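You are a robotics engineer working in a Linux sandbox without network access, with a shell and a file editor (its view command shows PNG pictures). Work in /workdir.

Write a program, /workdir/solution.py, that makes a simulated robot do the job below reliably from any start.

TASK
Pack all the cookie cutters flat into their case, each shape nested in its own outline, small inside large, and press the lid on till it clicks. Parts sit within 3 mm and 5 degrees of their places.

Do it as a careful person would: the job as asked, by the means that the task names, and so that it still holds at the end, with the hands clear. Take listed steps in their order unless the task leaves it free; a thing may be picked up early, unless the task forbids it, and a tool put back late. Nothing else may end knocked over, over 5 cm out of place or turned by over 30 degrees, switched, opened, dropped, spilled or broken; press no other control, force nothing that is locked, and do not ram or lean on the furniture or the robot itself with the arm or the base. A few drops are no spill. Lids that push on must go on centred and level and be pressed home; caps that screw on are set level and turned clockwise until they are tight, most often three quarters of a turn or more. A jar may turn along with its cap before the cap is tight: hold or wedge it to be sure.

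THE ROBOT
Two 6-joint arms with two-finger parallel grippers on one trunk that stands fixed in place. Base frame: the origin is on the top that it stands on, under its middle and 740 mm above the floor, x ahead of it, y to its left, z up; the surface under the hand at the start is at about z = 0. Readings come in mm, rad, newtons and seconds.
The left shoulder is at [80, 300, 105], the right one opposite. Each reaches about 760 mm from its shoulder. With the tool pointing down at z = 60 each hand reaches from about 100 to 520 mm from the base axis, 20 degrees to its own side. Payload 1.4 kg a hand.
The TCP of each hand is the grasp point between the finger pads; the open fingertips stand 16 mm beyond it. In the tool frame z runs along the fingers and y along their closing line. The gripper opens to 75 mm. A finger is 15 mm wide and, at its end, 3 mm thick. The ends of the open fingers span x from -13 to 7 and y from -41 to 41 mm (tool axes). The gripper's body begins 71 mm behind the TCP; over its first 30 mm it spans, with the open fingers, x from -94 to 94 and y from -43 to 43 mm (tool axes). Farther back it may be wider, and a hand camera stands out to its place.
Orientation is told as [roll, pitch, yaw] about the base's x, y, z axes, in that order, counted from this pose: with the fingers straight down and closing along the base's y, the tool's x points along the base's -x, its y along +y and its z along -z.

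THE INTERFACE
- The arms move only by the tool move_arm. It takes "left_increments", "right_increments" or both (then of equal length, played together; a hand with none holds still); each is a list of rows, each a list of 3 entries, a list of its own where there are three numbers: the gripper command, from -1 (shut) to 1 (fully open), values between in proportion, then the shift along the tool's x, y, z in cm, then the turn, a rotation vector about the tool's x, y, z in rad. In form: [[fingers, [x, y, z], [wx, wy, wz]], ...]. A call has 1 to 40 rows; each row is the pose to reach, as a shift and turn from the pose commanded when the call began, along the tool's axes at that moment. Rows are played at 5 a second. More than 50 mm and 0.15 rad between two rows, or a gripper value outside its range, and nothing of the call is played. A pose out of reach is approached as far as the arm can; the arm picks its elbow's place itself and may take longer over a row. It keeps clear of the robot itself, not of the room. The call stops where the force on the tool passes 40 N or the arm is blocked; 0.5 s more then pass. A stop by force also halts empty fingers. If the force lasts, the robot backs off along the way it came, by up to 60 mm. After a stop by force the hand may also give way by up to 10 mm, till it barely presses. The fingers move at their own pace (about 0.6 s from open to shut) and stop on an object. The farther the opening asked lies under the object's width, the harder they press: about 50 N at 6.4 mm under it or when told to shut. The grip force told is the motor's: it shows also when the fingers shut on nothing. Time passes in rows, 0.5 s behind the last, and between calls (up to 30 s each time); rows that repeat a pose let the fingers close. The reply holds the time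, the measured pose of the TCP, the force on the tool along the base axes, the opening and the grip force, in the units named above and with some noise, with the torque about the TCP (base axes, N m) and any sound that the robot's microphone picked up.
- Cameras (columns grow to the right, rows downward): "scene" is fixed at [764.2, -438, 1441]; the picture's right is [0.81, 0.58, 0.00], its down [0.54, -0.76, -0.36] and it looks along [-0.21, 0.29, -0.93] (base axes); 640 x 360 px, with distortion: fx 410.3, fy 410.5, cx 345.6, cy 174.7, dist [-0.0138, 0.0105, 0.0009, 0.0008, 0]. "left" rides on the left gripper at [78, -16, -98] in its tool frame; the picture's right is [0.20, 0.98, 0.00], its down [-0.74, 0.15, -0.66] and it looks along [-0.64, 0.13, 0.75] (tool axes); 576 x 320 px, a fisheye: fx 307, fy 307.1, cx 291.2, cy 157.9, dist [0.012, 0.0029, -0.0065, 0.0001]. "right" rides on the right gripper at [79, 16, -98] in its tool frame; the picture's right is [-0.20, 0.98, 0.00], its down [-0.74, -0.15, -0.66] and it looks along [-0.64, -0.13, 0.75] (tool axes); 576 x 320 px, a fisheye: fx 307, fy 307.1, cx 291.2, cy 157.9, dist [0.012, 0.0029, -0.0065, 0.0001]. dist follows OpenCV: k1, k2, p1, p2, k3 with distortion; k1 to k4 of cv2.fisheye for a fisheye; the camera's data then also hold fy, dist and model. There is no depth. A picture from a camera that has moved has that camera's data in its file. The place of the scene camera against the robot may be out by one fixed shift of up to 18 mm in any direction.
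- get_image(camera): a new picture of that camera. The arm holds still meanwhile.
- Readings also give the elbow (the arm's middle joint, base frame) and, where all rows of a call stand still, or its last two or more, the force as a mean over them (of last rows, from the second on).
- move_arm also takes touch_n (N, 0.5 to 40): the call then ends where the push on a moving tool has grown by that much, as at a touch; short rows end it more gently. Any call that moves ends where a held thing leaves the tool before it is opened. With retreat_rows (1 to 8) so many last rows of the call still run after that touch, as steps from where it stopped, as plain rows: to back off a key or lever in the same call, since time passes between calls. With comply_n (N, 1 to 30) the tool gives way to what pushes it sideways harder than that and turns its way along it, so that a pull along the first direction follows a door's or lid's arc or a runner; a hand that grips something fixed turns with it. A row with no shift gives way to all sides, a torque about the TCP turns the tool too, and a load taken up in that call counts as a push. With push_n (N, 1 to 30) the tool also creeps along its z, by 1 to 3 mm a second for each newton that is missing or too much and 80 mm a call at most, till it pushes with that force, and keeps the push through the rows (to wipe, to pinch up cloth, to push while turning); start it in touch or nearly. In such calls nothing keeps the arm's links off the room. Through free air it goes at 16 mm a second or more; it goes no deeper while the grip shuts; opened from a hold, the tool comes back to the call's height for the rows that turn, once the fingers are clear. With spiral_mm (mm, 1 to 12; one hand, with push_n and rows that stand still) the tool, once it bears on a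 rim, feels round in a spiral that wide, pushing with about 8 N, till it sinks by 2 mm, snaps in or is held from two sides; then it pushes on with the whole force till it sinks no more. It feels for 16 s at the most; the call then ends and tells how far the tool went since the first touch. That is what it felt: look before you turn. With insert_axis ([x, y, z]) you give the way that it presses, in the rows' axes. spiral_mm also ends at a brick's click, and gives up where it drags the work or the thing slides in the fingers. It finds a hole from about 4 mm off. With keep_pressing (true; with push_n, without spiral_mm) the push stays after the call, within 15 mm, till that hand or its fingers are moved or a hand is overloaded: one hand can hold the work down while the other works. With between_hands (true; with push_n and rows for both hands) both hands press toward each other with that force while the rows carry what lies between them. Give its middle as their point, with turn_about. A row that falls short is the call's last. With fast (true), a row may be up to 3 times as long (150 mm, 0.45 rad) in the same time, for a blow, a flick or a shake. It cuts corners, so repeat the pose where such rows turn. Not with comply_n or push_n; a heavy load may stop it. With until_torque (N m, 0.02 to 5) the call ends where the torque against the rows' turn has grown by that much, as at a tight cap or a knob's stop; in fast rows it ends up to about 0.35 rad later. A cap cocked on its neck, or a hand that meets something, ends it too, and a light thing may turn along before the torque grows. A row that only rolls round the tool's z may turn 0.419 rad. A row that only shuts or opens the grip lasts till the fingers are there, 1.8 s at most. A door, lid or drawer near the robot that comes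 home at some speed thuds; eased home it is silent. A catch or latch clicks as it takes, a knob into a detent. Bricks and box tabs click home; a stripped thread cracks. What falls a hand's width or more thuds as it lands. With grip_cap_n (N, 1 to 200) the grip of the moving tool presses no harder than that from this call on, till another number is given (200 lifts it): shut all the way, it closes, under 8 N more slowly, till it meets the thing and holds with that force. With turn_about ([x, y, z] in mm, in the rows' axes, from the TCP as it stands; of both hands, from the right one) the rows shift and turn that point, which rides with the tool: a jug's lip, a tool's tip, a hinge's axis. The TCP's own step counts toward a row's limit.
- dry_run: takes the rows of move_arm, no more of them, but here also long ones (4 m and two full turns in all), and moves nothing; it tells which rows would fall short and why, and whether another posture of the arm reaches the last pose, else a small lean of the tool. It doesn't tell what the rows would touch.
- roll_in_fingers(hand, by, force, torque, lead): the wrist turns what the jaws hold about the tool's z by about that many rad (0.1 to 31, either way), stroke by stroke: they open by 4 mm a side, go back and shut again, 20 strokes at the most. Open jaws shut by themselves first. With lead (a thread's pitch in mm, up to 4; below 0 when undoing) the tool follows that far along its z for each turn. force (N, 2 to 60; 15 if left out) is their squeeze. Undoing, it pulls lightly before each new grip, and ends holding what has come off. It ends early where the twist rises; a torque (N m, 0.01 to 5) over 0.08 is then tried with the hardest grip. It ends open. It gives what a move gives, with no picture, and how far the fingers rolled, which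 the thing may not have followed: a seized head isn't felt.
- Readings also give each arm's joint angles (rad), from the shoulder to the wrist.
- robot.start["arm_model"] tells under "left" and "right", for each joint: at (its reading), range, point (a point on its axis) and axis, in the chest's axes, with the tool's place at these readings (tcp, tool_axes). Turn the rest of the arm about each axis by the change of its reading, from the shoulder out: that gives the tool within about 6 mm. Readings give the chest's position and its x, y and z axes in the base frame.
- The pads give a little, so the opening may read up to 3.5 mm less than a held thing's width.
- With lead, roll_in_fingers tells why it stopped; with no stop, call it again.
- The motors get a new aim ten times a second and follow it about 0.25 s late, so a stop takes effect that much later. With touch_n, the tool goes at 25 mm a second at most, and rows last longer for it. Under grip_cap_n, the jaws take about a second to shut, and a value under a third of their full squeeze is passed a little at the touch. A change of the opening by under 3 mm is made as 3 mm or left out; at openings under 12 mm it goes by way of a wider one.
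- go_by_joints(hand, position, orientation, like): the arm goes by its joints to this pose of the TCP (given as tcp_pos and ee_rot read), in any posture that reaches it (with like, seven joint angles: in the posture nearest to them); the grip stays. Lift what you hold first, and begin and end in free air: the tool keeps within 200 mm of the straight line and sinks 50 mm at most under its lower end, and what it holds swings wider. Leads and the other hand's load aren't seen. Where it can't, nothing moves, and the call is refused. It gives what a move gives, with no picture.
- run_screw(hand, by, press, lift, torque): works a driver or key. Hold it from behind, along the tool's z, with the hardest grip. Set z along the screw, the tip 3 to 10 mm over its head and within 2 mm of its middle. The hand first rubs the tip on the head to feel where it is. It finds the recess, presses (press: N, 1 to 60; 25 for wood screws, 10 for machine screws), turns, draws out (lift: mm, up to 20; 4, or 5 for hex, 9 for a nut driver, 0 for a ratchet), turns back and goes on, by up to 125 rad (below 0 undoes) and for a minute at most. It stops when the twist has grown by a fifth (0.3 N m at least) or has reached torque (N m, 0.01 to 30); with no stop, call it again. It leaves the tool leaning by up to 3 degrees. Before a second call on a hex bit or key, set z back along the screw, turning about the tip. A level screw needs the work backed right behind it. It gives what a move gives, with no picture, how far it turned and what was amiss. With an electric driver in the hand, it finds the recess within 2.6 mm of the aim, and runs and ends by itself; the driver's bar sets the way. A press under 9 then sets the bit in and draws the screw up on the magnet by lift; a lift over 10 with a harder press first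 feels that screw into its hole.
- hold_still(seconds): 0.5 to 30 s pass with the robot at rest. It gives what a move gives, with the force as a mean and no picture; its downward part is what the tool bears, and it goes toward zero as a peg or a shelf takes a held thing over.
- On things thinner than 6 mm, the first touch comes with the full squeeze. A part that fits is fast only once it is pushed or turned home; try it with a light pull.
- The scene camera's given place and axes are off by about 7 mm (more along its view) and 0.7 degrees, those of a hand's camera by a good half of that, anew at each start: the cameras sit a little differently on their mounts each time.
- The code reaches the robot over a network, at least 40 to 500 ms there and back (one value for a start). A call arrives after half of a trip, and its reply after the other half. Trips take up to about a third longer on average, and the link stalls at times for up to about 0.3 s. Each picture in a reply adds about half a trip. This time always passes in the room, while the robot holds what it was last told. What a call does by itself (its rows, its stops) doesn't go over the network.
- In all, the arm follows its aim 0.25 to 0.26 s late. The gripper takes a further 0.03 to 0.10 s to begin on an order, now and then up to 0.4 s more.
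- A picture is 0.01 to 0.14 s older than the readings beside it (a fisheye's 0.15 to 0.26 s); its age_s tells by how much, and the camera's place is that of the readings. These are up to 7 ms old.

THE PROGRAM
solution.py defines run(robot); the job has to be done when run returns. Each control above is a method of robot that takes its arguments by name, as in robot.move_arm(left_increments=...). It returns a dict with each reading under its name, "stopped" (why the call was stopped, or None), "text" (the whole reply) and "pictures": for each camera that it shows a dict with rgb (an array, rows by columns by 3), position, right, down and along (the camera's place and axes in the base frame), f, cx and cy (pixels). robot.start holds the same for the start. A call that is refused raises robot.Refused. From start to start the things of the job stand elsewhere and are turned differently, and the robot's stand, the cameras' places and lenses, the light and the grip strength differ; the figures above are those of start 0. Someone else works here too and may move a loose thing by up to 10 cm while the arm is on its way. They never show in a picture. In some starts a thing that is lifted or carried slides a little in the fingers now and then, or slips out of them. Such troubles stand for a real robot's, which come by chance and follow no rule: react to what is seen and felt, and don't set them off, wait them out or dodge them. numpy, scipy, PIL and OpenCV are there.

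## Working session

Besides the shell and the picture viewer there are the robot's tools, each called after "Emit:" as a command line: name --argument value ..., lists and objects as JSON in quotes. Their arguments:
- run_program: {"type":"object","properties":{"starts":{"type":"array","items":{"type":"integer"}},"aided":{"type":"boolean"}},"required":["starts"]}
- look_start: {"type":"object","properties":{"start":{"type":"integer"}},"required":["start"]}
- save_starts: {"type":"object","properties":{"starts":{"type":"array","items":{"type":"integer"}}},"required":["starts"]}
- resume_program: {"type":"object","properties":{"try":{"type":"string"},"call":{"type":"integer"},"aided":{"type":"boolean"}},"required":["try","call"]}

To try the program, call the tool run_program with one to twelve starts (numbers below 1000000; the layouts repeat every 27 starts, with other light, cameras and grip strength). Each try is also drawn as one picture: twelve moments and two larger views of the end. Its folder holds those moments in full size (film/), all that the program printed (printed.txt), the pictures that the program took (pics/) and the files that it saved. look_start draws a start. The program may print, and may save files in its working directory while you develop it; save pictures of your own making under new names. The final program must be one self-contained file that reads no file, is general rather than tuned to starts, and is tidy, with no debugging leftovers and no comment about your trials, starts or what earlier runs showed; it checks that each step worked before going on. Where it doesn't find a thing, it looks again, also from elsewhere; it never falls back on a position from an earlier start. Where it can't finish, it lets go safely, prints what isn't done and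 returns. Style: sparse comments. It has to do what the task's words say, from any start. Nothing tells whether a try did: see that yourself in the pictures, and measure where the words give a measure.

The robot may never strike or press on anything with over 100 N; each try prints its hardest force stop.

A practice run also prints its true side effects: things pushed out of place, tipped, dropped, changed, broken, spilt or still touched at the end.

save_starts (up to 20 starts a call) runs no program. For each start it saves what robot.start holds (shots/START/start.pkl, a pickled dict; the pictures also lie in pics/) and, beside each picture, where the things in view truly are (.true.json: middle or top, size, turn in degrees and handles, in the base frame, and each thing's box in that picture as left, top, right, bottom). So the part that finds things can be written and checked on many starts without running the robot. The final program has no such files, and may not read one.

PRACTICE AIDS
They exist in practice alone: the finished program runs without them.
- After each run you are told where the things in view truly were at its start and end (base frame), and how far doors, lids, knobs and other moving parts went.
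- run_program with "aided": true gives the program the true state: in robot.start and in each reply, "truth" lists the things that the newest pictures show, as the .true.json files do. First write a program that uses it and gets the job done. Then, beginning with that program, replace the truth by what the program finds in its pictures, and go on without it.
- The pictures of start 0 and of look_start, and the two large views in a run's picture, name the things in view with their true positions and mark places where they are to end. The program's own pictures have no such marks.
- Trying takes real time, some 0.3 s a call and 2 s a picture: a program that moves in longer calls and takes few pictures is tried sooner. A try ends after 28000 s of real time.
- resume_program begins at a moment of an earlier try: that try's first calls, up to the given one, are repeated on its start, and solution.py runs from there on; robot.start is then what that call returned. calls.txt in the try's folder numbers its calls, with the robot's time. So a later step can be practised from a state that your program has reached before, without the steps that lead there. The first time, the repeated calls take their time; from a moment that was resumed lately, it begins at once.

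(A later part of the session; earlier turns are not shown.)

```bash
cd /workdir && cat src/62_plan.py
```

```text
# ---------------------------------------------------------------- what stands where

POLE = np.array([[15 - .28 * z, 0, z, 42 if z < 50 else 31] for z in range(0, 900, 20)])
PAD = pose((-2, 0, 12))
GRIP_HEIGHT = 14.


def hand_pose(x, y, z, yaw, tilt, roll=0.):
    """The tool with the middle of its pads at x, y, z, its fingers leaning toward the yaw."""
    return flat(x, y, yaw, z) @ pose(turn=(0, -tilt, 0)) @ flat(0, 0, roll) @ DOWN @ inv(PAD)


@functools.lru_cache(None)
def spans(shape, level):
    """Where the pads can go on a cutter's outside, closing along y, and the width there."""
    P = outline_of(shape, level)
    P = (P + np.linspace(0, 1, 40)[:, None, None] * (np.roll(P, -1, 0) - P)).reshape(-1, 2)
    middle, first, count = {'star': (0, 0, 10), 'heart': (-2.55, PI / 4, 4),
                            'round': (0, 0, 24), 'square': (0, 0, 4)}[shape]
    found = []
    for yaw in first + np.arange(count) * 2 * PI / count:
        T = flat(0, middle, yaw)
        x, y = ((P - T[:2, 3]) @ T[:2, :2]).T
        y = y[np.abs(x) < 7.5]
        found.append((T @ flat(0, (y.max() + y.min()) / 2), y.max() - y.min()))
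    return found


@functools.lru_cache(None)
def hand_points(side, width):
    """Points on the hand in the tool's frame, each with the room that it wants."""
    rows = []
    for z in (16, 11, 6, 0, -7, -15, -26, -38, -50, -64):
        back, front, thick = (np.interp(-z, -FINGER[:, 0], FINGER[:, k]) for k in (1, 2, 3))
        rows += [(x, way * (width / 2 + y), z, 2.5 + max(-z, 0) / 16)
                 for x in np.linspace(back, front, 3 + (z < -20) * 2) for y in (0, thick + .8) for way in (-1, 1)]
    rows += [(x, y, z, 6) for x in np.linspace(-94, 15, 7) for y in np.linspace(-43, 43, 5) for z in (-71, -101)
             if abs(y) > 40 or x in (-94, 15)]
    aside = 17.5 if side == 'right' else -17.5
    return np.array(rows + [(86, aside, -107, 23), (55, aside / 2, -115, 18), (-44, 0, -130, 45), (-44, 0, -166, 45)])


class Grip:
    """A way to take a thing: its pose in the tool's frame before and after the fingers shut."""

    def __init__(self, cost, before, width, opening, after=None, run_up=0.):
        self.cost, self.width, self.opening = cost, width, min(opening, 75.)
        self.open, self.shut, self.back = before, before if after is None else after, pose((0, 0, -run_up))


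def best_first(grips):
    return sorted((grip for grip in grips if grip.cost < np.inf), key=lambda grip: grip.cost)[:30]


class Cutter:
    """A cutter; its shape is known once a hand's camera has seen it."""

    def __init__(self, level, place, shape=None):
        self.level, self.place, self.shape = level, place, shape

    @property
    def body(self):
        return cutter_body(self.shape, self.level)

    @property
    def outline(self):
        return outline_of(self.shape, self.level)

    @property
    def radius(self):
        return norm(self.outline).max() if self.shape else 39 - 4.5 * self.level

    def __str__(self):
        return f'{SIZES[self.level]} {self.shape or COLOURS[self.level]} cutter'


class Lid:
    shape, radius = 'lid', LID_HALF * 2 ** .5
    outline = np.vstack([square(LID_HALF) + s * (np.roll(square(LID_HALF), 1, 0) - square(LID_HALF)) for s in np.arange(8) / 8])

    def __init__(self, place):
        self.place, self.body = place, lid_body()

    def __str__(self):
        return 'lid'


class Table:
    """The things on the table. Packed cutters are told in the case's frame, from the innermost on."""

    def __init__(self):
        self.case = self.lid = self.top = None
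        self.loose, self.nests = [], {shape: [] for shape in POCKETS}
        self.shifts, self.trust, self.empty_spots = [], {'case': .35, 'lid': .35}, []

    def shift(self):
        """What is to be added to places in the scene picture."""
        return np.median(self.shifts, axis=0) if self.shifts else np.zeros(2)

    def covers(self, xy, margin=0.):
        covered = np.zeros(xy.shape[:-1], bool)
        for place, half in ((self.lid, LID_HALF), (self.case, CASE_HALF)):
            if place is not None:
                covered |= np.abs((xy - place[:2, 3]) @ place[:2, :2]).max(-1) < half + margin
        return covered

    def update(self, top):
        """Takes in a scene picture; what it hides stays as it was."""
        self.top, shift = top, self.shift()
        for name, (place, share) in (('lid', top.lid), ('case', top.case)):
            known = getattr(self, name)
            if share > self.trust[name]:
                self.trust[name], place = min(share, .68), flat(*shift) @ place
                if known is None:
                    setattr(self, name, place)
                elif norm((place - known)[:2, 3]) > 28:
                    log('scene moves', name, share, place[:2, 3], known[:2, 3])  #D
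                    setattr(self, name, flat(*place[:2, 3], yaw_of(known) + wrap(yaw_of(place) - yaw_of(known), PI / 2)))
        spots = [(level, xy + shift) for level, xy in top.cutters(self.covers(GRID + shift, 12))]
        empty, kept = morph(top.bare, cv2.MORPH_ERODE, 30) & ~top.hidden, []
        for cutter in self.loose:
            at = cutter.place[:2, 3]
            same = [spot for spot in spots if spot[0] == cutter.level and norm(spot[1] - at) < 32]
            if same and not cutter.shape:
                cutter.place = flat(*same[0][1])
            spots = [spot for spot in spots if all(spot is not other for other in same)]
            if same or not empty[cell(at - shift)]:
                kept.append(cutter)
        self.loose = kept + [Cutter(level, flat(*xy)) for level, xy in spots
                             if not any(c.level == level and norm(c.place[:2, 3] - xy) < 25 for c in self.empty_spots)]

    def add(self, thing, place):
        thing.place = place
        if thing.shape == 'lid':
            self.lid = place
        else:
            self.loose.append(thing)

    def remove(self, thing):
        if thing.shape == 'lid':
            self.lid = None
        else:
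            self.loose.remove(thing)

    def missing(self, level):
        """The shapes of that size that are still to be packed."""
        return [shape for shape, nest in self.nests.items()
                if (level < 3 or shape == 'round') and all(cutter.level != level for cutter in nest)]

    def due(self, cutter):
        """Whether all the smaller ones of its shape are packed."""
        return all(cutter.shape not in self.missing(level) for level in range(cutter.level + 1, 4))

    def seat(self, shape, turns=0):
        return flat(*POCKETS[shape], turns * 2 * PI / SYMMETRY[shape], CASE_FLOOR)

    def under(self, cutter, place):
        """The cutter and what it surrounds at that place."""
        inside = [c for c in self.loose if c.level > cutter.level and norm((c.place - place)[:2, 3]) < 8]
        in_pocket = norm((place - self.case @ self.seat(cutter.shape))[:2, 3]) < 8
        return [cutter] + inside + [cutter.shape] * int(in_pocket)

    def room(self, X, skip=()):
        """How far points stay from the table and from the things on it."""
        z = X[:, 2]
        discs = [(*c.place[:2, 3], c.radius, c.place[2, 3] + HEIGHT) for c in self.loose if c not in skip]
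        discs += [(*(self.case @ nest[-1].place)[:2, 3], nest[-1].radius, CASE_FLOOR + HEIGHT)
                  for shape, nest in self.nests.items() if nest and shape not in skip]
        room = z + 1000 * ('table' in skip)
        if 'case' not in skip:
            out = np.abs(apply(inv(self.case), X)[:, :2]).max(1) - CASE_HALF
            room = np.min([room, np.maximum(np.abs(out + 1.5) - 1.5, z - CASE_RIM), np.maximum(out, z - CASE_RIDGE + 2)], 0)
        if self.lid is not None and 'lid' not in skip:
            out = np.abs(apply(inv(self.lid), X)[:, :2]).max(1) - LID_HALF
            room = np.minimum(room, np.maximum(out, z - self.lid[2, 3] - LID_TOP))
            if 'knob' not in skip:
                discs.append((*self.lid[:2, 3], KNOB_RADIUS, self.lid[2, 3] + KNOB_TOP))
        if discs:
            x, y, radius, top = np.array(discs).T
            room = np.minimum(room, np.maximum(np.hypot(X[:, :1] - x, X[:, 1:2] - y) - radius, X[:, 2:] - top).min(1))
        return room


class Planner:
    """Rates poses of the working arm and finds ways between them."""

    TRAVEL_HEIGHT = 52.

    def __init__(self, arm, idle, table):
        self.arm, self.idle, self.table = arm, idle, table
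        self.shunned = []
        self.carry()

    def carry(self, grasp=np.eye(4), outline=np.zeros((0, 2))):
        self.load = np.c_[apply(grasp, np.c_[outline, outline[:, 0] * 0]), outline[:, 0] * 0 + 5]

    def polar(self, xy):
        d = xy - self.arm.chain.base[:2]
        return np.arctan2(d[1], d[0]), norm(d)

    def points(self, T, width):
        P = np.vstack([hand_points(self.arm.side, round(width)), self.load])
        return apply(T, P[:, :3]), P[:, 3]

    def clear_of_robot(self, q, X, want):
        """How far the arm stays from the pole, the other arm and its own foot."""
        tall = np.vstack([POLE, self.idle.balls(self.idle.q)])
        P = np.vstack([np.c_[X, want][want > 4], self.arm.balls(q).reshape(7, 7, 4)[:, 2:4].reshape(-1, 4)])
        tall = tall[norm(tall[:, :3] - X[0]) < 480]
        room = (norm(P[:, None, :3] - tall[:, :3]) - P[:, 3:] - tall[:, 3]).min(initial=99)
        off = X - self.arm.chain.base * [1, 1, 0]
        column = np.maximum(norm(off[:, :2]) - 45, X[:, 2] - 150)
        plate = np.maximum((np.abs(off[:, :2]) - [36, 100]).max(1), X[:, 2] - 20)
        return min(room, (np.minimum(column, plate) - want).min())

    def rate(self, T, width, skip=(), least=.04):
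        """The cost of a pose of the tool: infinite where it is out of reach or the hand would touch something."""
        q = self.arm.angles(T)
        margin = self.arm.chain.margin(q)
        if margin < least:
            return np.inf
        X, want = self.points(T, width)
        hand = slice(len(X) - len(self.load))
        room = min((self.table.room(X[hand], skip) - want[hand]).min(), self.clear_of_robot(q, X, want))
        if room < 0:
            return np.inf
        stretch = ramp(FOREARM_BEND - q[2], -.7, -.2)
        failures = sum(norm(T[:3, 3] - S[:3, 3]) < 25 and gap(T, S)[1] < .35 for S in self.shunned)
        return 2 * ramp(-margin, -.25, 0) ** 2 + 3 * stretch ** 2 + 2 / (1 + room) + self.overhang(X) / 20 + 2 * failures

    def overhang(self, X):
        """How far points stand out beyond the table's edge, where there may be a wall."""
        return self.table.top.overhang[cell(X[:, :2] - self.table.shift())].max()

    def lifted(self, q, rise):
        """Straight up. A stretched elbow stays as it is, and the hand leans a little instead."""
        chain, goal = self.arm.chain, raised(self.arm.tool(q), rise)
        if q[2] > FOREARM_BEND + .9:
            up = self.arm.angles(goal)
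            if chain.margin(up) > .03:
                return up
        up = q.copy()
        for _ in range(2):
            miss = (inv(self.arm.tool(up)) @ goal)[:3, 3]
            up[[1, 3]] += np.linalg.lstsq(chain.jacobian(up)[:3, [1, 3]], miss, rcond=None)[0]
            up[3] = min(up[3], chain.high[3] - .02)
        return up

    def lowest(self, q):
        X, want = self.points(self.arm.tool(q), self.arm.width)
        return (X[:, 2] - np.maximum(want - 6, 0)).min()

    def climb(self, q):
        rise = self.TRAVEL_HEIGHT - self.lowest(q)
        return [q] + [self.lifted(q, h) for h in np.linspace(0, rise, int(rise / 12) + 2)[1:]] if rise > 2 else [q]

    def across(self, stops):
        """Joint angles that pass through the stops and stay level between them."""
        for a, b in zip(stops, stops[1:]):
            low = self.lowest(a), self.lowest(b)
            for s in np.linspace(0, 1, int(np.abs(b - a).max() / .1) + 2)[1:]:
                q = a + s * (b - a)
                yield self.lifted(q, low[0] + s * (low[1] - low[0]) - self.lowest(q)) if s < 1 else q

    def routes(self, start, goal):
        """Clear ways up, across and down; those that keep over the table come first."""
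        up, down, spare = self.climb(start), self.climb(goal)[::-1], []
        allowed = 10 + max(self.overhang(self.points(self.arm.tool(q), 75)[0]) for q in (start, goal))
        for between in itertools.chain([[]], self.detours(up[-1], down[0])):
            path, overhang = [], 0
            for q in self.across([up[-1]] + between + [down[0]]):
                X, want = self.points(self.arm.tool(q), 75)
                path.append(q)
                overhang = max(overhang, self.overhang(X))
                if self.arm.chain.margin(q) < 0 or self.clear_of_robot(q, X, want) < 0:
                    break
            else:
                if overhang < allowed:
                    yield up[1:] + path + down[1:]
                else:
                    spare.append((overhang, up[1:] + path + down[1:]))
        yield from (path for _, path in sorted(spare, key=lambda way: way[0]))

    def detours(self, a, b):
        """Stops for ways that keep nearer to the arm's foot or farther from it. A lid goes edge first, and tilted."""
        base, rolls, tilts = self.arm.chain.base[:2], (0, 1.5, -1.5), (0,)
        if len(self.load) == len(Lid.outline):
            x, y = (self.load[1] - self.load[0])[:2]
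            rolls, tilts = wrap(np.arctan2(y, x), PI / 2) + np.array([0, 1, -1]) * PI / 2, (0, .3, .55)
        for tilt, z, radius, roll in itertools.product(tilts, (85, 130, 180, 250), (240, 160, 145, 130, 330), rolls):
            stops = [self.arm.angles(hand_pose(*base + radius * unit_at(q[0]), z, q[0], tilt, roll)) for q in (a, b)]
            if self.arm.chain.margin(stops[0]) > 0 and self.lowest(stops[0]) > self.TRAVEL_HEIGHT - 8:
                yield stops

    def viewpoints(self, target, rolls=(0, .8, -.8, 1.6, -1.6), heights=(70, 105, 150, 200)):
        """Poses from which the camera has a point in open view, the better ones first."""
        swing, found = self.polar(target[:2])[0], []
        for roll, tilt, z, gaze in itertools.product(rolls, (0, .25, .5, -.3), heights, (.47, .62)):
            T = hand_pose(0, 0, z, swing + roll, tilt)
            eye, ray = apply(T, self.arm.seat[:3, 3]), T[:3, :3] @ [-np.sin(gaze), 0, np.cos(gaze)]
            distance = (target[2] - eye[2]) / ray[2]
            T[:2, 3] += (target - eye - distance * ray)[:2]
            found.append((distance / 100 + 2 * max(gaze + tilt - .5, 0) + .4 * abs(roll) + abs(tilt), T))
        found = [(cost + self.rate(T, 75), T) for cost, T in found]
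        return [T for cost, T in sorted(found, key=lambda f: f[0]) if cost < np.inf]

    def grasps(self, cutter, place, skip, tilts):
        """The cost of each grip of a cutter that stands at a place, at each tilt of the hand."""
        return np.array([[self.rate(place @ T @ hand_pose(0, 0, GRIP_HEIGHT, 0, tilt), min(width + 14, 75), skip)
                          for tilt in tilts] for T, width in spans(cutter.shape, cutter.level)])

    def picks(self, cutter, place):
        """Grips across a cutter, the best first. Those that do not suit its pocket cost over 50."""
        tilts = np.array([-.6, -.45, -.3, -.15, 0, .15, .3, .42, .54, .64, .72, .79])
        seat = self.table.case @ self.table.seat(cutter.shape)
        pick = self.grasps(cutter, place, self.table.under(cutter, place), tilts) + 2 * np.abs(tilts)
        put = self.grasps(cutter, seat, self.table.under(cutter, seat), tilts)
        put += np.where(np.abs(tilts + .02) < .45, 3 * np.abs(tilts + .1), np.inf)
        kinds = len(put) // SYMMETRY[cutter.shape]
        cost = pick + np.minimum([put[k % kinds::kinds].min(0) for k in range(len(put))], 50)
        found = []
        for k, j in np.argwhere(np.isfinite(cost)):
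            T, width = spans(cutter.shape, cutter.level)[k]
            found.append(Grip(cost[k, j], inv(T @ hand_pose(0, 0, GRIP_HEIGHT, 0, tilts[j])), width, width + 16))
        return best_first(found)

    def hopeful(self, place):
        """Far things get the benefit of the doubt until they are seen from close by."""
        swing, reach = self.polar(place[:2, 3])
        return pose(np.r_[-7 * ramp(reach, 700, 760) * unit_at(swing), max(-place[2, 3], 0)]) @ place

    def pinches(self, cutter):
        """Grips on one wall: from above, or for a far cutter with one finger over the other, which tips it up."""
        P, found, opening = cutter.outline, [], 21.
        place = self.hopeful(cutter.place)
        swing, skip = self.polar(place[:2, 3])[0], self.table.under(cutter, place)
        for a, b in zip(P, np.roll(P, -1, 0)):
            wall = flat(*(a + b) / 2, np.arctan2(*(b - a)[::-1]) + PI / 2)
            for side in (-1, 1):
                T = wall @ hand_pose(1, 0, GRIP_HEIGHT + 2, side * PI / 2, 0)
                found.append(Grip(self.rate(place @ T, 14, skip) - (place @ T)[2, 3] / 10, inv(T), WALL, 14))
            if abs(wrap(yaw_of(place @ wall) - swing)) > .9:
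                continue
            for tilt, side, roll in itertools.product(np.arange(.5, 1.2, .05), (-1, 1), (0, .25)):
                T = pose(turn=(0, -tilt, 0)) @ DOWN @ flat(0, 0, side * (PI / 2 - roll))
                tips = apply(T, [(-1, way * opening / 2, 16) for way in (-1, 1)])
                T = wall @ pose((1.5, 0, 5.5 + 5 * roll) - tips[tips[:, 2].argmin()]) @ T
                cost = self.rate(place @ T, opening, skip) + 8 * tilt + 4 * roll
                shut = inv(wall @ pose((1, 0, HEIGHT + 3)) @ DOWN @ flat(0, 0, side * PI / 2))
                found.append(Grip(cost, inv(T), WALL, opening, shut, 14.))
        return best_first(found)

    def knob_grips(self, place):
        swing, found = self.polar(place[:2, 3])[0] - yaw_of(place), []
        for roll, tilt in itertools.product(np.arange(-5, 6) * .3, (0, .15, .3, .42, .52, .62, .72, .8)):
            T = hand_pose(0, 0, KNOB_FOOT + 3, swing + roll, tilt) @ pose((0, 0, 8 - 4 * tilt))
            cost = self.rate(place @ T, 60, ['knob'], .07) + 4 * tilt + .3 * abs(roll)
            found.append(Grip(cost, inv(T), 2 * KNOB_RADIUS, 60))
        return best_first(found)

    def knob_pinches(self, place):
        """Grips on the rim of a far knob, with one finger over it and the other under it."""
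        swing, found = self.polar(place[:2, 3])[0] - yaw_of(place), []
        for tilt, side, turn in itertools.product((1.15, 1.2, 1.24, 1.27), (-1, 1), (0, -.1, .1)):
            T = flat(0, 0, swing + turn) @ pose((-8, 0, KNOB_FOOT + 2.5), (0, -tilt, 0)) @ DOWN @ flat(0, 0, side * PI / 2, -16)
            cost = self.rate(self.hopeful(place) @ T, 32, ['knob'], .025) - 2 * tilt
            found.append(Grip(cost, inv(T), KNOB_TOP - KNOB_FOOT, 32, run_up=20.))
        return best_first(found)

    def lane(self, place, grip, home):
        """Poses of the tool that slide the pinched lid toward home, or None."""
        base, (swing, reach), found = self.arm.chain.base[:2], self.polar(place[:2, 3]), []
        outline = np.c_[Lid.outline, np.zeros(len(Lid.outline))]
        least = min(self.table.room(apply(place, outline), ['lid', 'table']).min() - 2, 14)
        allowed = self.overhang(apply(place, outline)) + 5
        for turn, radius in itertools.product(np.arange(-15, 16) * .06, np.arange(reach - 30, 450, -25)):
            places = [flat(*base + (reach + s * s * (radius - reach)) * unit_at(swing + s * turn), yaw_of(place) + s * turn)
                      for s in np.linspace(0, 1, 15)[1:]]
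            swept, left = np.vstack([apply(T, outline) for T in places]), norm(places[-1][:2, 3] - home)
            room = self.table.room(swept, ['lid', 'table']).min()
            if room > least and self.overhang(swept) < allowed and left < norm(place[:2, 3] - home) - 20:
                found.append((60 / max(room, 5) + abs(turn) + max(left, 490) / 25 + 3 * (left > 630), places))
        for _, places in sorted(found, key=lambda f: f[0]):
            poses = [T @ inv(grip.shut) for T in places]
            if all(self.rate(T, grip.width, ['lid'], 0) < np.inf for T in poses):
                return poses
        return None
```

```bash
cd /workdir && cat src/70_hand.py
```

```text
# ---------------------------------------------------------------- seeing and handling

ROUGH = (8, 8, 6, 4, 3, 2, 2)


class Worker:
    """One arm at work, with what it knows of the table. The other arm stays folded."""

    def __init__(self, robot):
        self.robot, self.table = robot, Table()
        self.arm, self.idle = Arm(robot, 'left'), Arm(robot, 'right')
        self.main = self.plan = self.goal = self.held = self.sight = None
        self.held_width = self.attempts = 0

    @property
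    def grasp(self):
        """The held thing in the tool's frame; sight has it in the camera's."""
        return self.arm.mount() @ self.sight

    def survey(self, picture=None):
        picture = picture or self.robot.get_image(camera='scene')['pictures']['scene']
        balls = np.vstack([POLE] + [arm.balls(arm.q) for arm in (self.arm, self.idle)])
        self.table.update(TopView(View(picture), balls))
        if isinstance(self.held, Lid):
            self.table.lid = None
        log('survey', ' '.join(f'{c.level}{(c.shape or "")[:2]}' for c in self.table.loose), self.table.shift())  #D

    def fold(self, arm, radius):
        arm.anchor()
        goal = hand_pose(*arm.chain.base[:2] + (radius, 0), 100, 0, 0)
        if not arm.follow([arm.angles(blend(arm.tool(), goal, s)) for s in np.linspace(0, 1, 6)[1:]]):
            print(f'The {arm.side} arm did not fold all the way.')

    def prepare(self):
        """Folds both arms out of the view, chooses the one nearer to the case and calibrates it there."""
        table = self.table
        if self.main is None:
            self.survey(self.robot.start['pictures']['scene'])
            for radius in (210, 170):
                for arm in (self.arm, self.idle):
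                    self.fold(arm, radius)
                self.survey()
                if table.case is not None:
                    break
            else:
                raise Trouble('the case was not found')
            self.arm, self.idle = sorted((self.arm, self.idle), key=lambda arm: norm(arm.chain.base - table.case[:3, 3]))
            self.main = self.arm
            self.fold(self.idle, 175)
        told = table.case[:2, 3]
        self.calibrate()
        if norm(table.case[:2, 3] - told) < 45:
            table.shifts.append(table.case[:2, 3] - told)
        for place in [cutter.place for cutter in table.loose] + [table.lid] * (table.lid is not None):
            place[:2, 3] += table.shift()
        self.survey()

    def calibrate(self):
        """Looks at the case from three sides, which tells how the arm's readings are off."""
        self.plan = Planner(self.arm, self.idle, self.table)
        self.find_case(fresh=True)
        for roll in (1.3, -1.3):
            if self.go_to_first(self.plan.viewpoints(apply(self.table.case, (0, 0, CASE_FLOOR)), [roll], [85, 110])):
                self.see_case(self.look(), wide=True)

    def change_arms(self):
        if not self.go_to_first([hand_pose(*self.arm.chain.base[:2] + (radius, 0), 100, 0, 0) for radius in (175, 210)]):
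            raise Trouble('the arm could not be folded')
        self.arm, self.idle = self.idle, self.arm
        for cutter in self.table.loose:
            cutter.shape = None
        self.calibrate()

    def nearer_to_idle(self, thing):
        at = thing.place[:2, 3]
        return self.arm is self.main and norm(at - self.idle.chain.base[:2]) < norm(at - self.arm.chain.base[:2])

    def move(self, path, **options):
        if not self.arm.follow(path, **options):
            raise Trouble('the arm was stopped')

    def climb(self):
        path = self.plan.climb(self.arm.q)[1:]
        if path:
            self.move(path, step=18)
        if not self.arm.sure:
            self.arm.anchor()

    def way_to(self, q, onward=()):
        """A clear way to the joint angles that the robot has agreed to, or None."""
        if not self.arm.sure:
            self.climb()
        self.goal = self.arm.tool(([q] + list(onward))[-1])
        for path in itertools.islice(self.plan.routes(self.arm.q, q), 12):
            objection = self.arm.objection(path + list(onward))
            if objection != 'way':
                return None if objection else path
        return None

    def go_to_first(self, poses):
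        for T in poses[:16]:
            path = self.way_to(self.arm.angles(T))
            if path:
                self.move(path)
                return True
        return False

    def go_and_look(self, target, attempt, **options):
        """Takes a picture of a point, from a different side at each attempt."""
        rolls = [(0, .8, -.8, 1.6, -1.6), (.8, 1.6), (-.8, -1.6), (0,)][attempt % 4]
        if self.held is None:
            self.arm.opening = 75.
        if not (self.go_to_first(self.plan.viewpoints(target, rolls, **options))
                or self.go_to_first(self.plan.viewpoints(target))):
            log('no viewpoint', target)  #D
        return self.look()

    def stand_back(self, attempt):
        """Takes a scene picture with the arm out of the way, to one side or the other."""
        swings = np.array([-1.2, .7, -.5, 0])[[attempt % 2, 2, 3]] * np.sign(-self.arm.chain.base[1])
        self.go_to_first([hand_pose(*self.arm.chain.base[:2] + 200 * unit_at(swing), 110, swing, 0) for swing in swings])
        self.survey()

    def look(self):
        arm, view = self.arm, self.arm.look()
        if not arm.tips_seen and self.held is None and arm.width > 45:
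            arm.tips_seen = arm.find_fingertips(view)
            log('tips', arm.tips_seen, arm.state[9:12])  #D
        return view

    def contents(self, case):
        return [(cutter.body, case @ cutter.place) for nest in self.table.nests.values() for cutter in nest[-1:]]

    def load_in_view(self):
        return [] if self.held is None else [(self.held.body, self.sight)]

    def see_case(self, view, wide=False, fresh=False):
        """The case in the camera's frame, or None."""
        body, start = case_body(), inv(self.arm.camera()) @ self.table.case

        def fit_from(T, reach):
            T = view.slide(body, T, reach, self.load_in_view() + self.contents(T)) if reach else T
            return view.fit(body, T, (15, 15, 15, .08, .08, .1), ROUGH, self.load_in_view() + self.contents(T))

        fit = fit_from(start, 0)
        if fresh or not fit.good(.62, 60):
            turns = np.arange(4) * PI / 2 if wide and not any(self.table.nests.values()) else [0]
            fits = [fit_from(start @ flat(0, 0, turn + more), 80 if wide else 40)
                    for turn in turns for more in ((0, .14, -.14) if wide else [0])]
            fit = max(fits + [fit], key=lambda f: f.share * (f.count > 50))
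        log('case', fit.share, fit.count, twist(inv(start) @ fit.place) * [1, 1, 1, 1e3, 1e3, 1e3], quiet=True)  #D
        if not fit.good(.5, 50):
            return None
        self.table.case, self.table.trust['case'] = self.arm.learn('case', fit, fresh), .68
        return fit.place

    def find_case(self, fresh=False):
        for attempt in range(5):
            view = self.go_and_look(apply(self.table.case, (0, 0, CASE_FLOOR)), attempt, heights=(110, 150))
            if self.see_case(view, True, fresh) is not None:
                return
            self.table.trust['case'] = .35
            self.stand_back(attempt)
        raise Trouble('the case was not found')

    def match_cutter(self, view, level, near, radius, foot):
        """The best fit and the shape of a cutter of that size that lies on the table or, with a foot over 0, on a thing."""
        table, camera = self.table, self.arm.camera()
        case = inv(camera) @ table.case
        others = self.contents(case) + [(case_body(), case)] if foot else []
        packed = [apply(table.case, c.place[:3, 3])[:2] for nest in table.nests.values() for c in nest if c.level == level]

        def covers(xy):
            if not foot:
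                return table.covers(xy, 6)
            return sum((norm(xy - at) < 34 - NEST_STEP * level for at in packed), ~table.covers(xy, 45)) > 0

        def best(starts, spread):
            fits = [(view.fit(cutter_body(shape, level), inv(camera) @ T, spread, others=others), shape) for shape, T in starts]
            return max(fits, key=lambda f: f[0].share * (f[0].count > 30), default=(Fit(None, 0, 0, None), None))

        guesses = view.guess_cutters(camera, level, table.missing(level), near, radius, foot, covers)
        fit, shape = best(guesses[:6], (8, 8, 5, .04, .04, .2))
        if guesses and not fit.good(.72):
            tilts = [pose(HEIGHT * UP + z * UP, np.r_[turn, 0]) @ pose(-HEIGHT * UP)
                     for z in (5, 18) for turn in np.vstack([[0, 0], circle(.33, 6)])]
            fit, shape = best([(shape, T @ tilt) for shape, T in guesses[:3] for tilt in tilts], (10, 10, 10, .2, .2, .2))
        log('spot', level, near, foot, shape, fit.share, fit.count)  #D
        return fit, shape

    def spot_cutter(self, view, level, near, radius):
        """The cutter of that size that shows around a point, or None. The table takes note of it."""
        table = self.table
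        for foot in (0., CASE_RIDGE)[:1 + table.covers(near, radius)]:
            fit, shape = self.match_cutter(view, level, near, radius, foot)
            if fit.good(.72):
                break
        else:
            return None
        cutter = Cutter(level, None, shape)
        self.note(cutter, fit, fresh=True)
        for old in [c for c in table.loose if c.level == level]:
            if old.shape == shape or norm((old.place - cutter.place)[:2, 3]) < 32:
                table.loose.remove(old)
                if not old.shape and not foot:
                    table.shifts.append(table.shift() + (cutter.place - old.place)[:2, 3])
        table.loose.append(cutter)
        return cutter

    def note(self, cutter, fit, fresh=False):
        place = self.arm.camera() @ fit.place
        if abs(place[2, 3]) < 5 + 10 * fresh and tilt_of(place) < .08 and not self.table.covers(place[:2, 3]):
            self.arm.learn('thing', fit, fresh)
            place = self.arm.camera() @ fit.place
        cutter.place = levelled(place, place[2, 3]) if tilt_of(place) < .06 else place

    def see_again(self, cutter):
        view, back = self.look(), inv(self.arm.camera())
        others = self.contents(back @ self.table.case) + [(case_body(), back @ self.table.case)]
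        for slide in (False, True):
            start = view.slide(cutter.body, back @ cutter.place, 30) if slide else back @ cutter.place
            fit = view.fit(cutter.body, start, (8, 8, 6, .04, .04, .1), ROUGH, others)
            log('again', fit.share, fit.count, twist(inv(back @ cutter.place) @ fit.place) * [1, 1, 1, 1e3, 1e3, 1e3], quiet=True)  #D
            if fit.good(.62 if slide else .7):
                return self.note(cutter, fit)
        trouble, cutter.shape = Trouble(f'the {cutter} is not where it was'), None
        raise trouble

    def see_held(self, view, case=None, known=True):
        """Measures how the thing sits in the fingers. A faint picture does not overrule a known pose."""
        body, start = self.held.body, self.sight
        others = [] if case is None else self.contents(case) + [(case_body(), case)]
        fit = view.fit(body, start, (4, 4, 4, .08, .08, .1), ROUGH, others)
        if not fit.good(.78):
            pad = inv(self.arm.mount()) @ PAD
            starts = [view.slide(body, pad @ pose(turn=(0, turn, 0)) @ inv(pad) @ start, 30)
                      for turn in (0, .2, -.2, .4, -.4)]
            fit = max([view.fit(body, T, (8, 8, 8, .2, .2, .2), ROUGH, others) for T in starts] + [fit],
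                      key=lambda f: f.share * (f.count > 30))
            steady = view.fit(body, start, (.1, .1, .1, .002, .002, .002), (2, 2), others)
            log('steady', steady.share, fit.share, quiet=True)  #D
            if known and steady.share > max(fit.share - .17, .3):
                return
        log('held', fit.share, fit.count, twist(inv(start) @ fit.place) * [1, 1, 1, 1e3, 1e3, 1e3], quiet=True)  #D
        if not fit.good(.55):
            raise Trouble(f'the {self.held} does not show in the fingers')
        self.sight = fit.place

    def holds(self):
        """Whether the thing is still in the fingers."""
        if self.held_width > 20 and self.arm.width < 8:
            return False
        try:
            self.see_held(self.look())
        except Trouble:
            return self.arm.width > 8
        return True

    def reach(self, thing, grips, see):
        """Sets the open fingers about a thing, by the first grip that has a clear way; see measures its place anew."""
        arm, plan = self.arm, self.plan
        for grip in grips:
            goal = arm.angles(thing.place @ inv(grip.open) @ grip.back)
            path = self.way_to(plan.lifted(goal, 34), [goal])
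            if path:
                break
        else:
            return None
        log('pick', str(thing), thing.place[:3, 3], 'cost', grip.cost, 'q', goal * 1000)  #D
        arm.opening = grip.opening
        self.move(path)
        see(thing)
        goal = arm.angles(thing.place @ inv(grip.open) @ grip.back)
        if arm.chain.margin(goal) < .018 or norm((arm.tool() - arm.tool(goal))[:2, 3]) > 30:
            raise Trouble(f'the {thing} is not where it was')
        if norm((arm.tool() - arm.tool(goal))[:2, 3]) > 8:
            self.move([plan.lifted(goal, 34)], step=12)
        self.move([plan.lifted(goal, rise) for rise in (28, 19, 10, 0)], step=12)
        see(thing)
        tolerance = np.array([2, 2, 1.2, .05, .05, 1 if thing.shape in ('round', 'lid') else .06])
        if grip.back[2, 3]:
            arm.trim(inv(grip.back) @ grip.open, thing.place, tolerance * [3, 1.5, 2, 2, 2, 2], 2)
            self.move([arm.angles(thing.place @ inv(grip.open))], step=6, free=False)
        log('at grasp', arm.miss(grip.open, thing.place) * [1, 1, 1, 1e3, 1e3, 1e3])  #D
        arm.trim(grip.open, thing.place, tolerance)
        log('at grasp', arm.miss(grip.open, thing.place) * [1, 1, 1, 1e3, 1e3, 1e3])  #D
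        if norm(arm.miss(grip.open, thing.place) / tolerance) > 3:
            self.back_off(grip)
            raise Trouble(f'the fingers did not get down beside the {thing}')
        return grip

    def back_off(self, grip):
        arm = self.arm
        arm.grip(grip.opening)
        if grip.back[2, 3]:
            self.move([arm.angles(arm.tool() @ grip.back)], step=6, free=False)

    def shut(self, thing, grip, force):
        self.arm.grip(0, grip_cap_n=force)
        log('take', str(thing), grip.width, self.arm.width)  #D
        if not max(grip.width - 7, grip.width / 2 - 1.5) < self.arm.width < grip.width + 5:
            self.back_off(grip)
            raise Trouble(f'the fingers missed the {thing}')

    def pick(self, thing, grips, see):
        """Takes a thing, lifts it and looks how it sits. False if there is no way to it."""
        arm, grip = self.arm, self.reach(thing, grips, see)
        if grip is None:
            return False
        self.shut(thing, grip, 200. if thing.shape == 'lid' else 18.)
        self.held, self.sight, self.held_width, self.attempts = thing, inv(arm.mount()) @ grip.shut, arm.width, 0
        self.plan.carry(grip.shut, thing.outline)
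        self.table.remove(thing)
        self.climb()
        self.see_held(self.look(), known=False)
        self.plan.carry(self.grasp, thing.outline)
        return True

    def let_go(self, rise=34.):
        arm, self.held = self.arm, None
        self.plan.carry()
        arm.grip(arm.width + 14)
        self.move([self.plan.lifted(arm.q, rise * s) for s in (.3, .6, 1)], step=12)

    def free_places(self, radius):
        """Spots of bare table in easy reach, with room for a thing of that radius."""
        table, base = self.table, self.main.chain.base[:2]
        xy = base + np.vstack([circle(r, int(r / 6)) for r in range(240, 580, 35)])
        inner = morph(table.top.top, cv2.MORPH_ERODE, 2 * radius + 40)
        xy = xy[inner[cell(xy - table.shift())] & (norm(xy) > radius + 110) & (xy[:, 0] > base[0])
                & (norm(xy - self.arm.chain.base[:2]) < 580) & (norm(xy - self.idle.tool()[:2, 3]) > radius + 130)]
        room = table.room(np.c_[xy, np.zeros(len(xy))], ['table']) - radius
        return xy[room > 18], room[room > 18]

    def set_aside(self, handy):
        """Stands the held thing on a free spot, if possible in a pose that is handy for the next grip."""
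        arm, plan, thing = self.arm, self.plan, self.held
        now, options = arm.tool() @ self.grasp, []
        xy, room = self.free_places(thing.radius)
        costs = 40 / room + norm(xy - now[:2, 3]) / 200 + np.abs(norm(xy - self.main.chain.base[:2]) - 380) / 100
        for k in np.argsort(costs)[:24]:
            for yaw in np.arange(12) * PI / 6:
                place = flat(*xy[k], yaw)
                options.append((costs[k] + plan.rate(place @ inv(self.grasp), arm.width + 14), place))
        places = [place for cost, place in sorted(options, key=lambda o: o[0]) if cost < np.inf]
        plan.carry()
        best = list(itertools.islice(filter(handy, places[:24]), 1))
        plan.carry(self.grasp, thing.outline)
        for place in best + places[:12]:
            path = self.way_to(plan.lifted(arm.angles(place @ inv(self.grasp)), 36))
            if path:
                break
        else:
            raise Trouble(f'there is no free spot for the {thing}')
        log('aside', place[:2, 3], len(best))  #D
        self.move(path)
        if not self.holds():
            raise Trouble(f'the {thing} has slipped out')
        goal = arm.angles(place @ inv(self.grasp))
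        self.move([plan.lifted(goal, rise) for rise in (20, 10, 0)], step=10, free=False)
        log('put down', arm.miss(self.grasp, place) * [1, 1, 1, 1e3, 1e3, 1e3])  #D
        self.table.add(thing, levelled(arm.tool() @ self.grasp))
        self.let_go()

    def recover(self):
        """Gets back to a known state after a trouble."""
        arm, table, thing = self.arm, self.table, self.held
        if self.plan is None:
            return
        self.plan.shunned += [] if self.goal is None else [self.goal]
        if thing is not None:
            arm.grip(0)
            if not self.holds():
                print(f'The {thing} has slipped out of the fingers.')
                table.add(thing if thing.shape == 'lid' else Cutter(thing.level, None), levelled(arm.tool() @ self.grasp))
                self.held = None
                self.plan.carry()
        self.climb()
        self.survey()

    def persist(self, step, tries):
        """Repeats a step that went wrong."""
        for attempt in range(tries):
            try:
                if attempt:
                    self.recover()
                return step()
            except (Trouble, self.robot.Refused) as trouble:
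                log('TROUBLE', trouble)  #D
                if attempt == tries - 1:
                    raise Trouble(trouble)
                print(f'Trying again: {trouble}.')

    def let_go_safely(self):
        try:
            self.persist(lambda: self.held is None or self.set_aside(lambda place: True), 3)
        except Trouble:
            height = (self.arm.tool() @ self.grasp)[2, 3]
            self.arm.follow([self.plan.lifted(self.arm.q, -height * s) for s in (.3, .6, 1)], step=8, free=False)
            self.arm.grip(75)
            self.held = None
        if self.plan is not None:
            self.arm.follow(self.plan.climb(self.arm.q), step=18)
```

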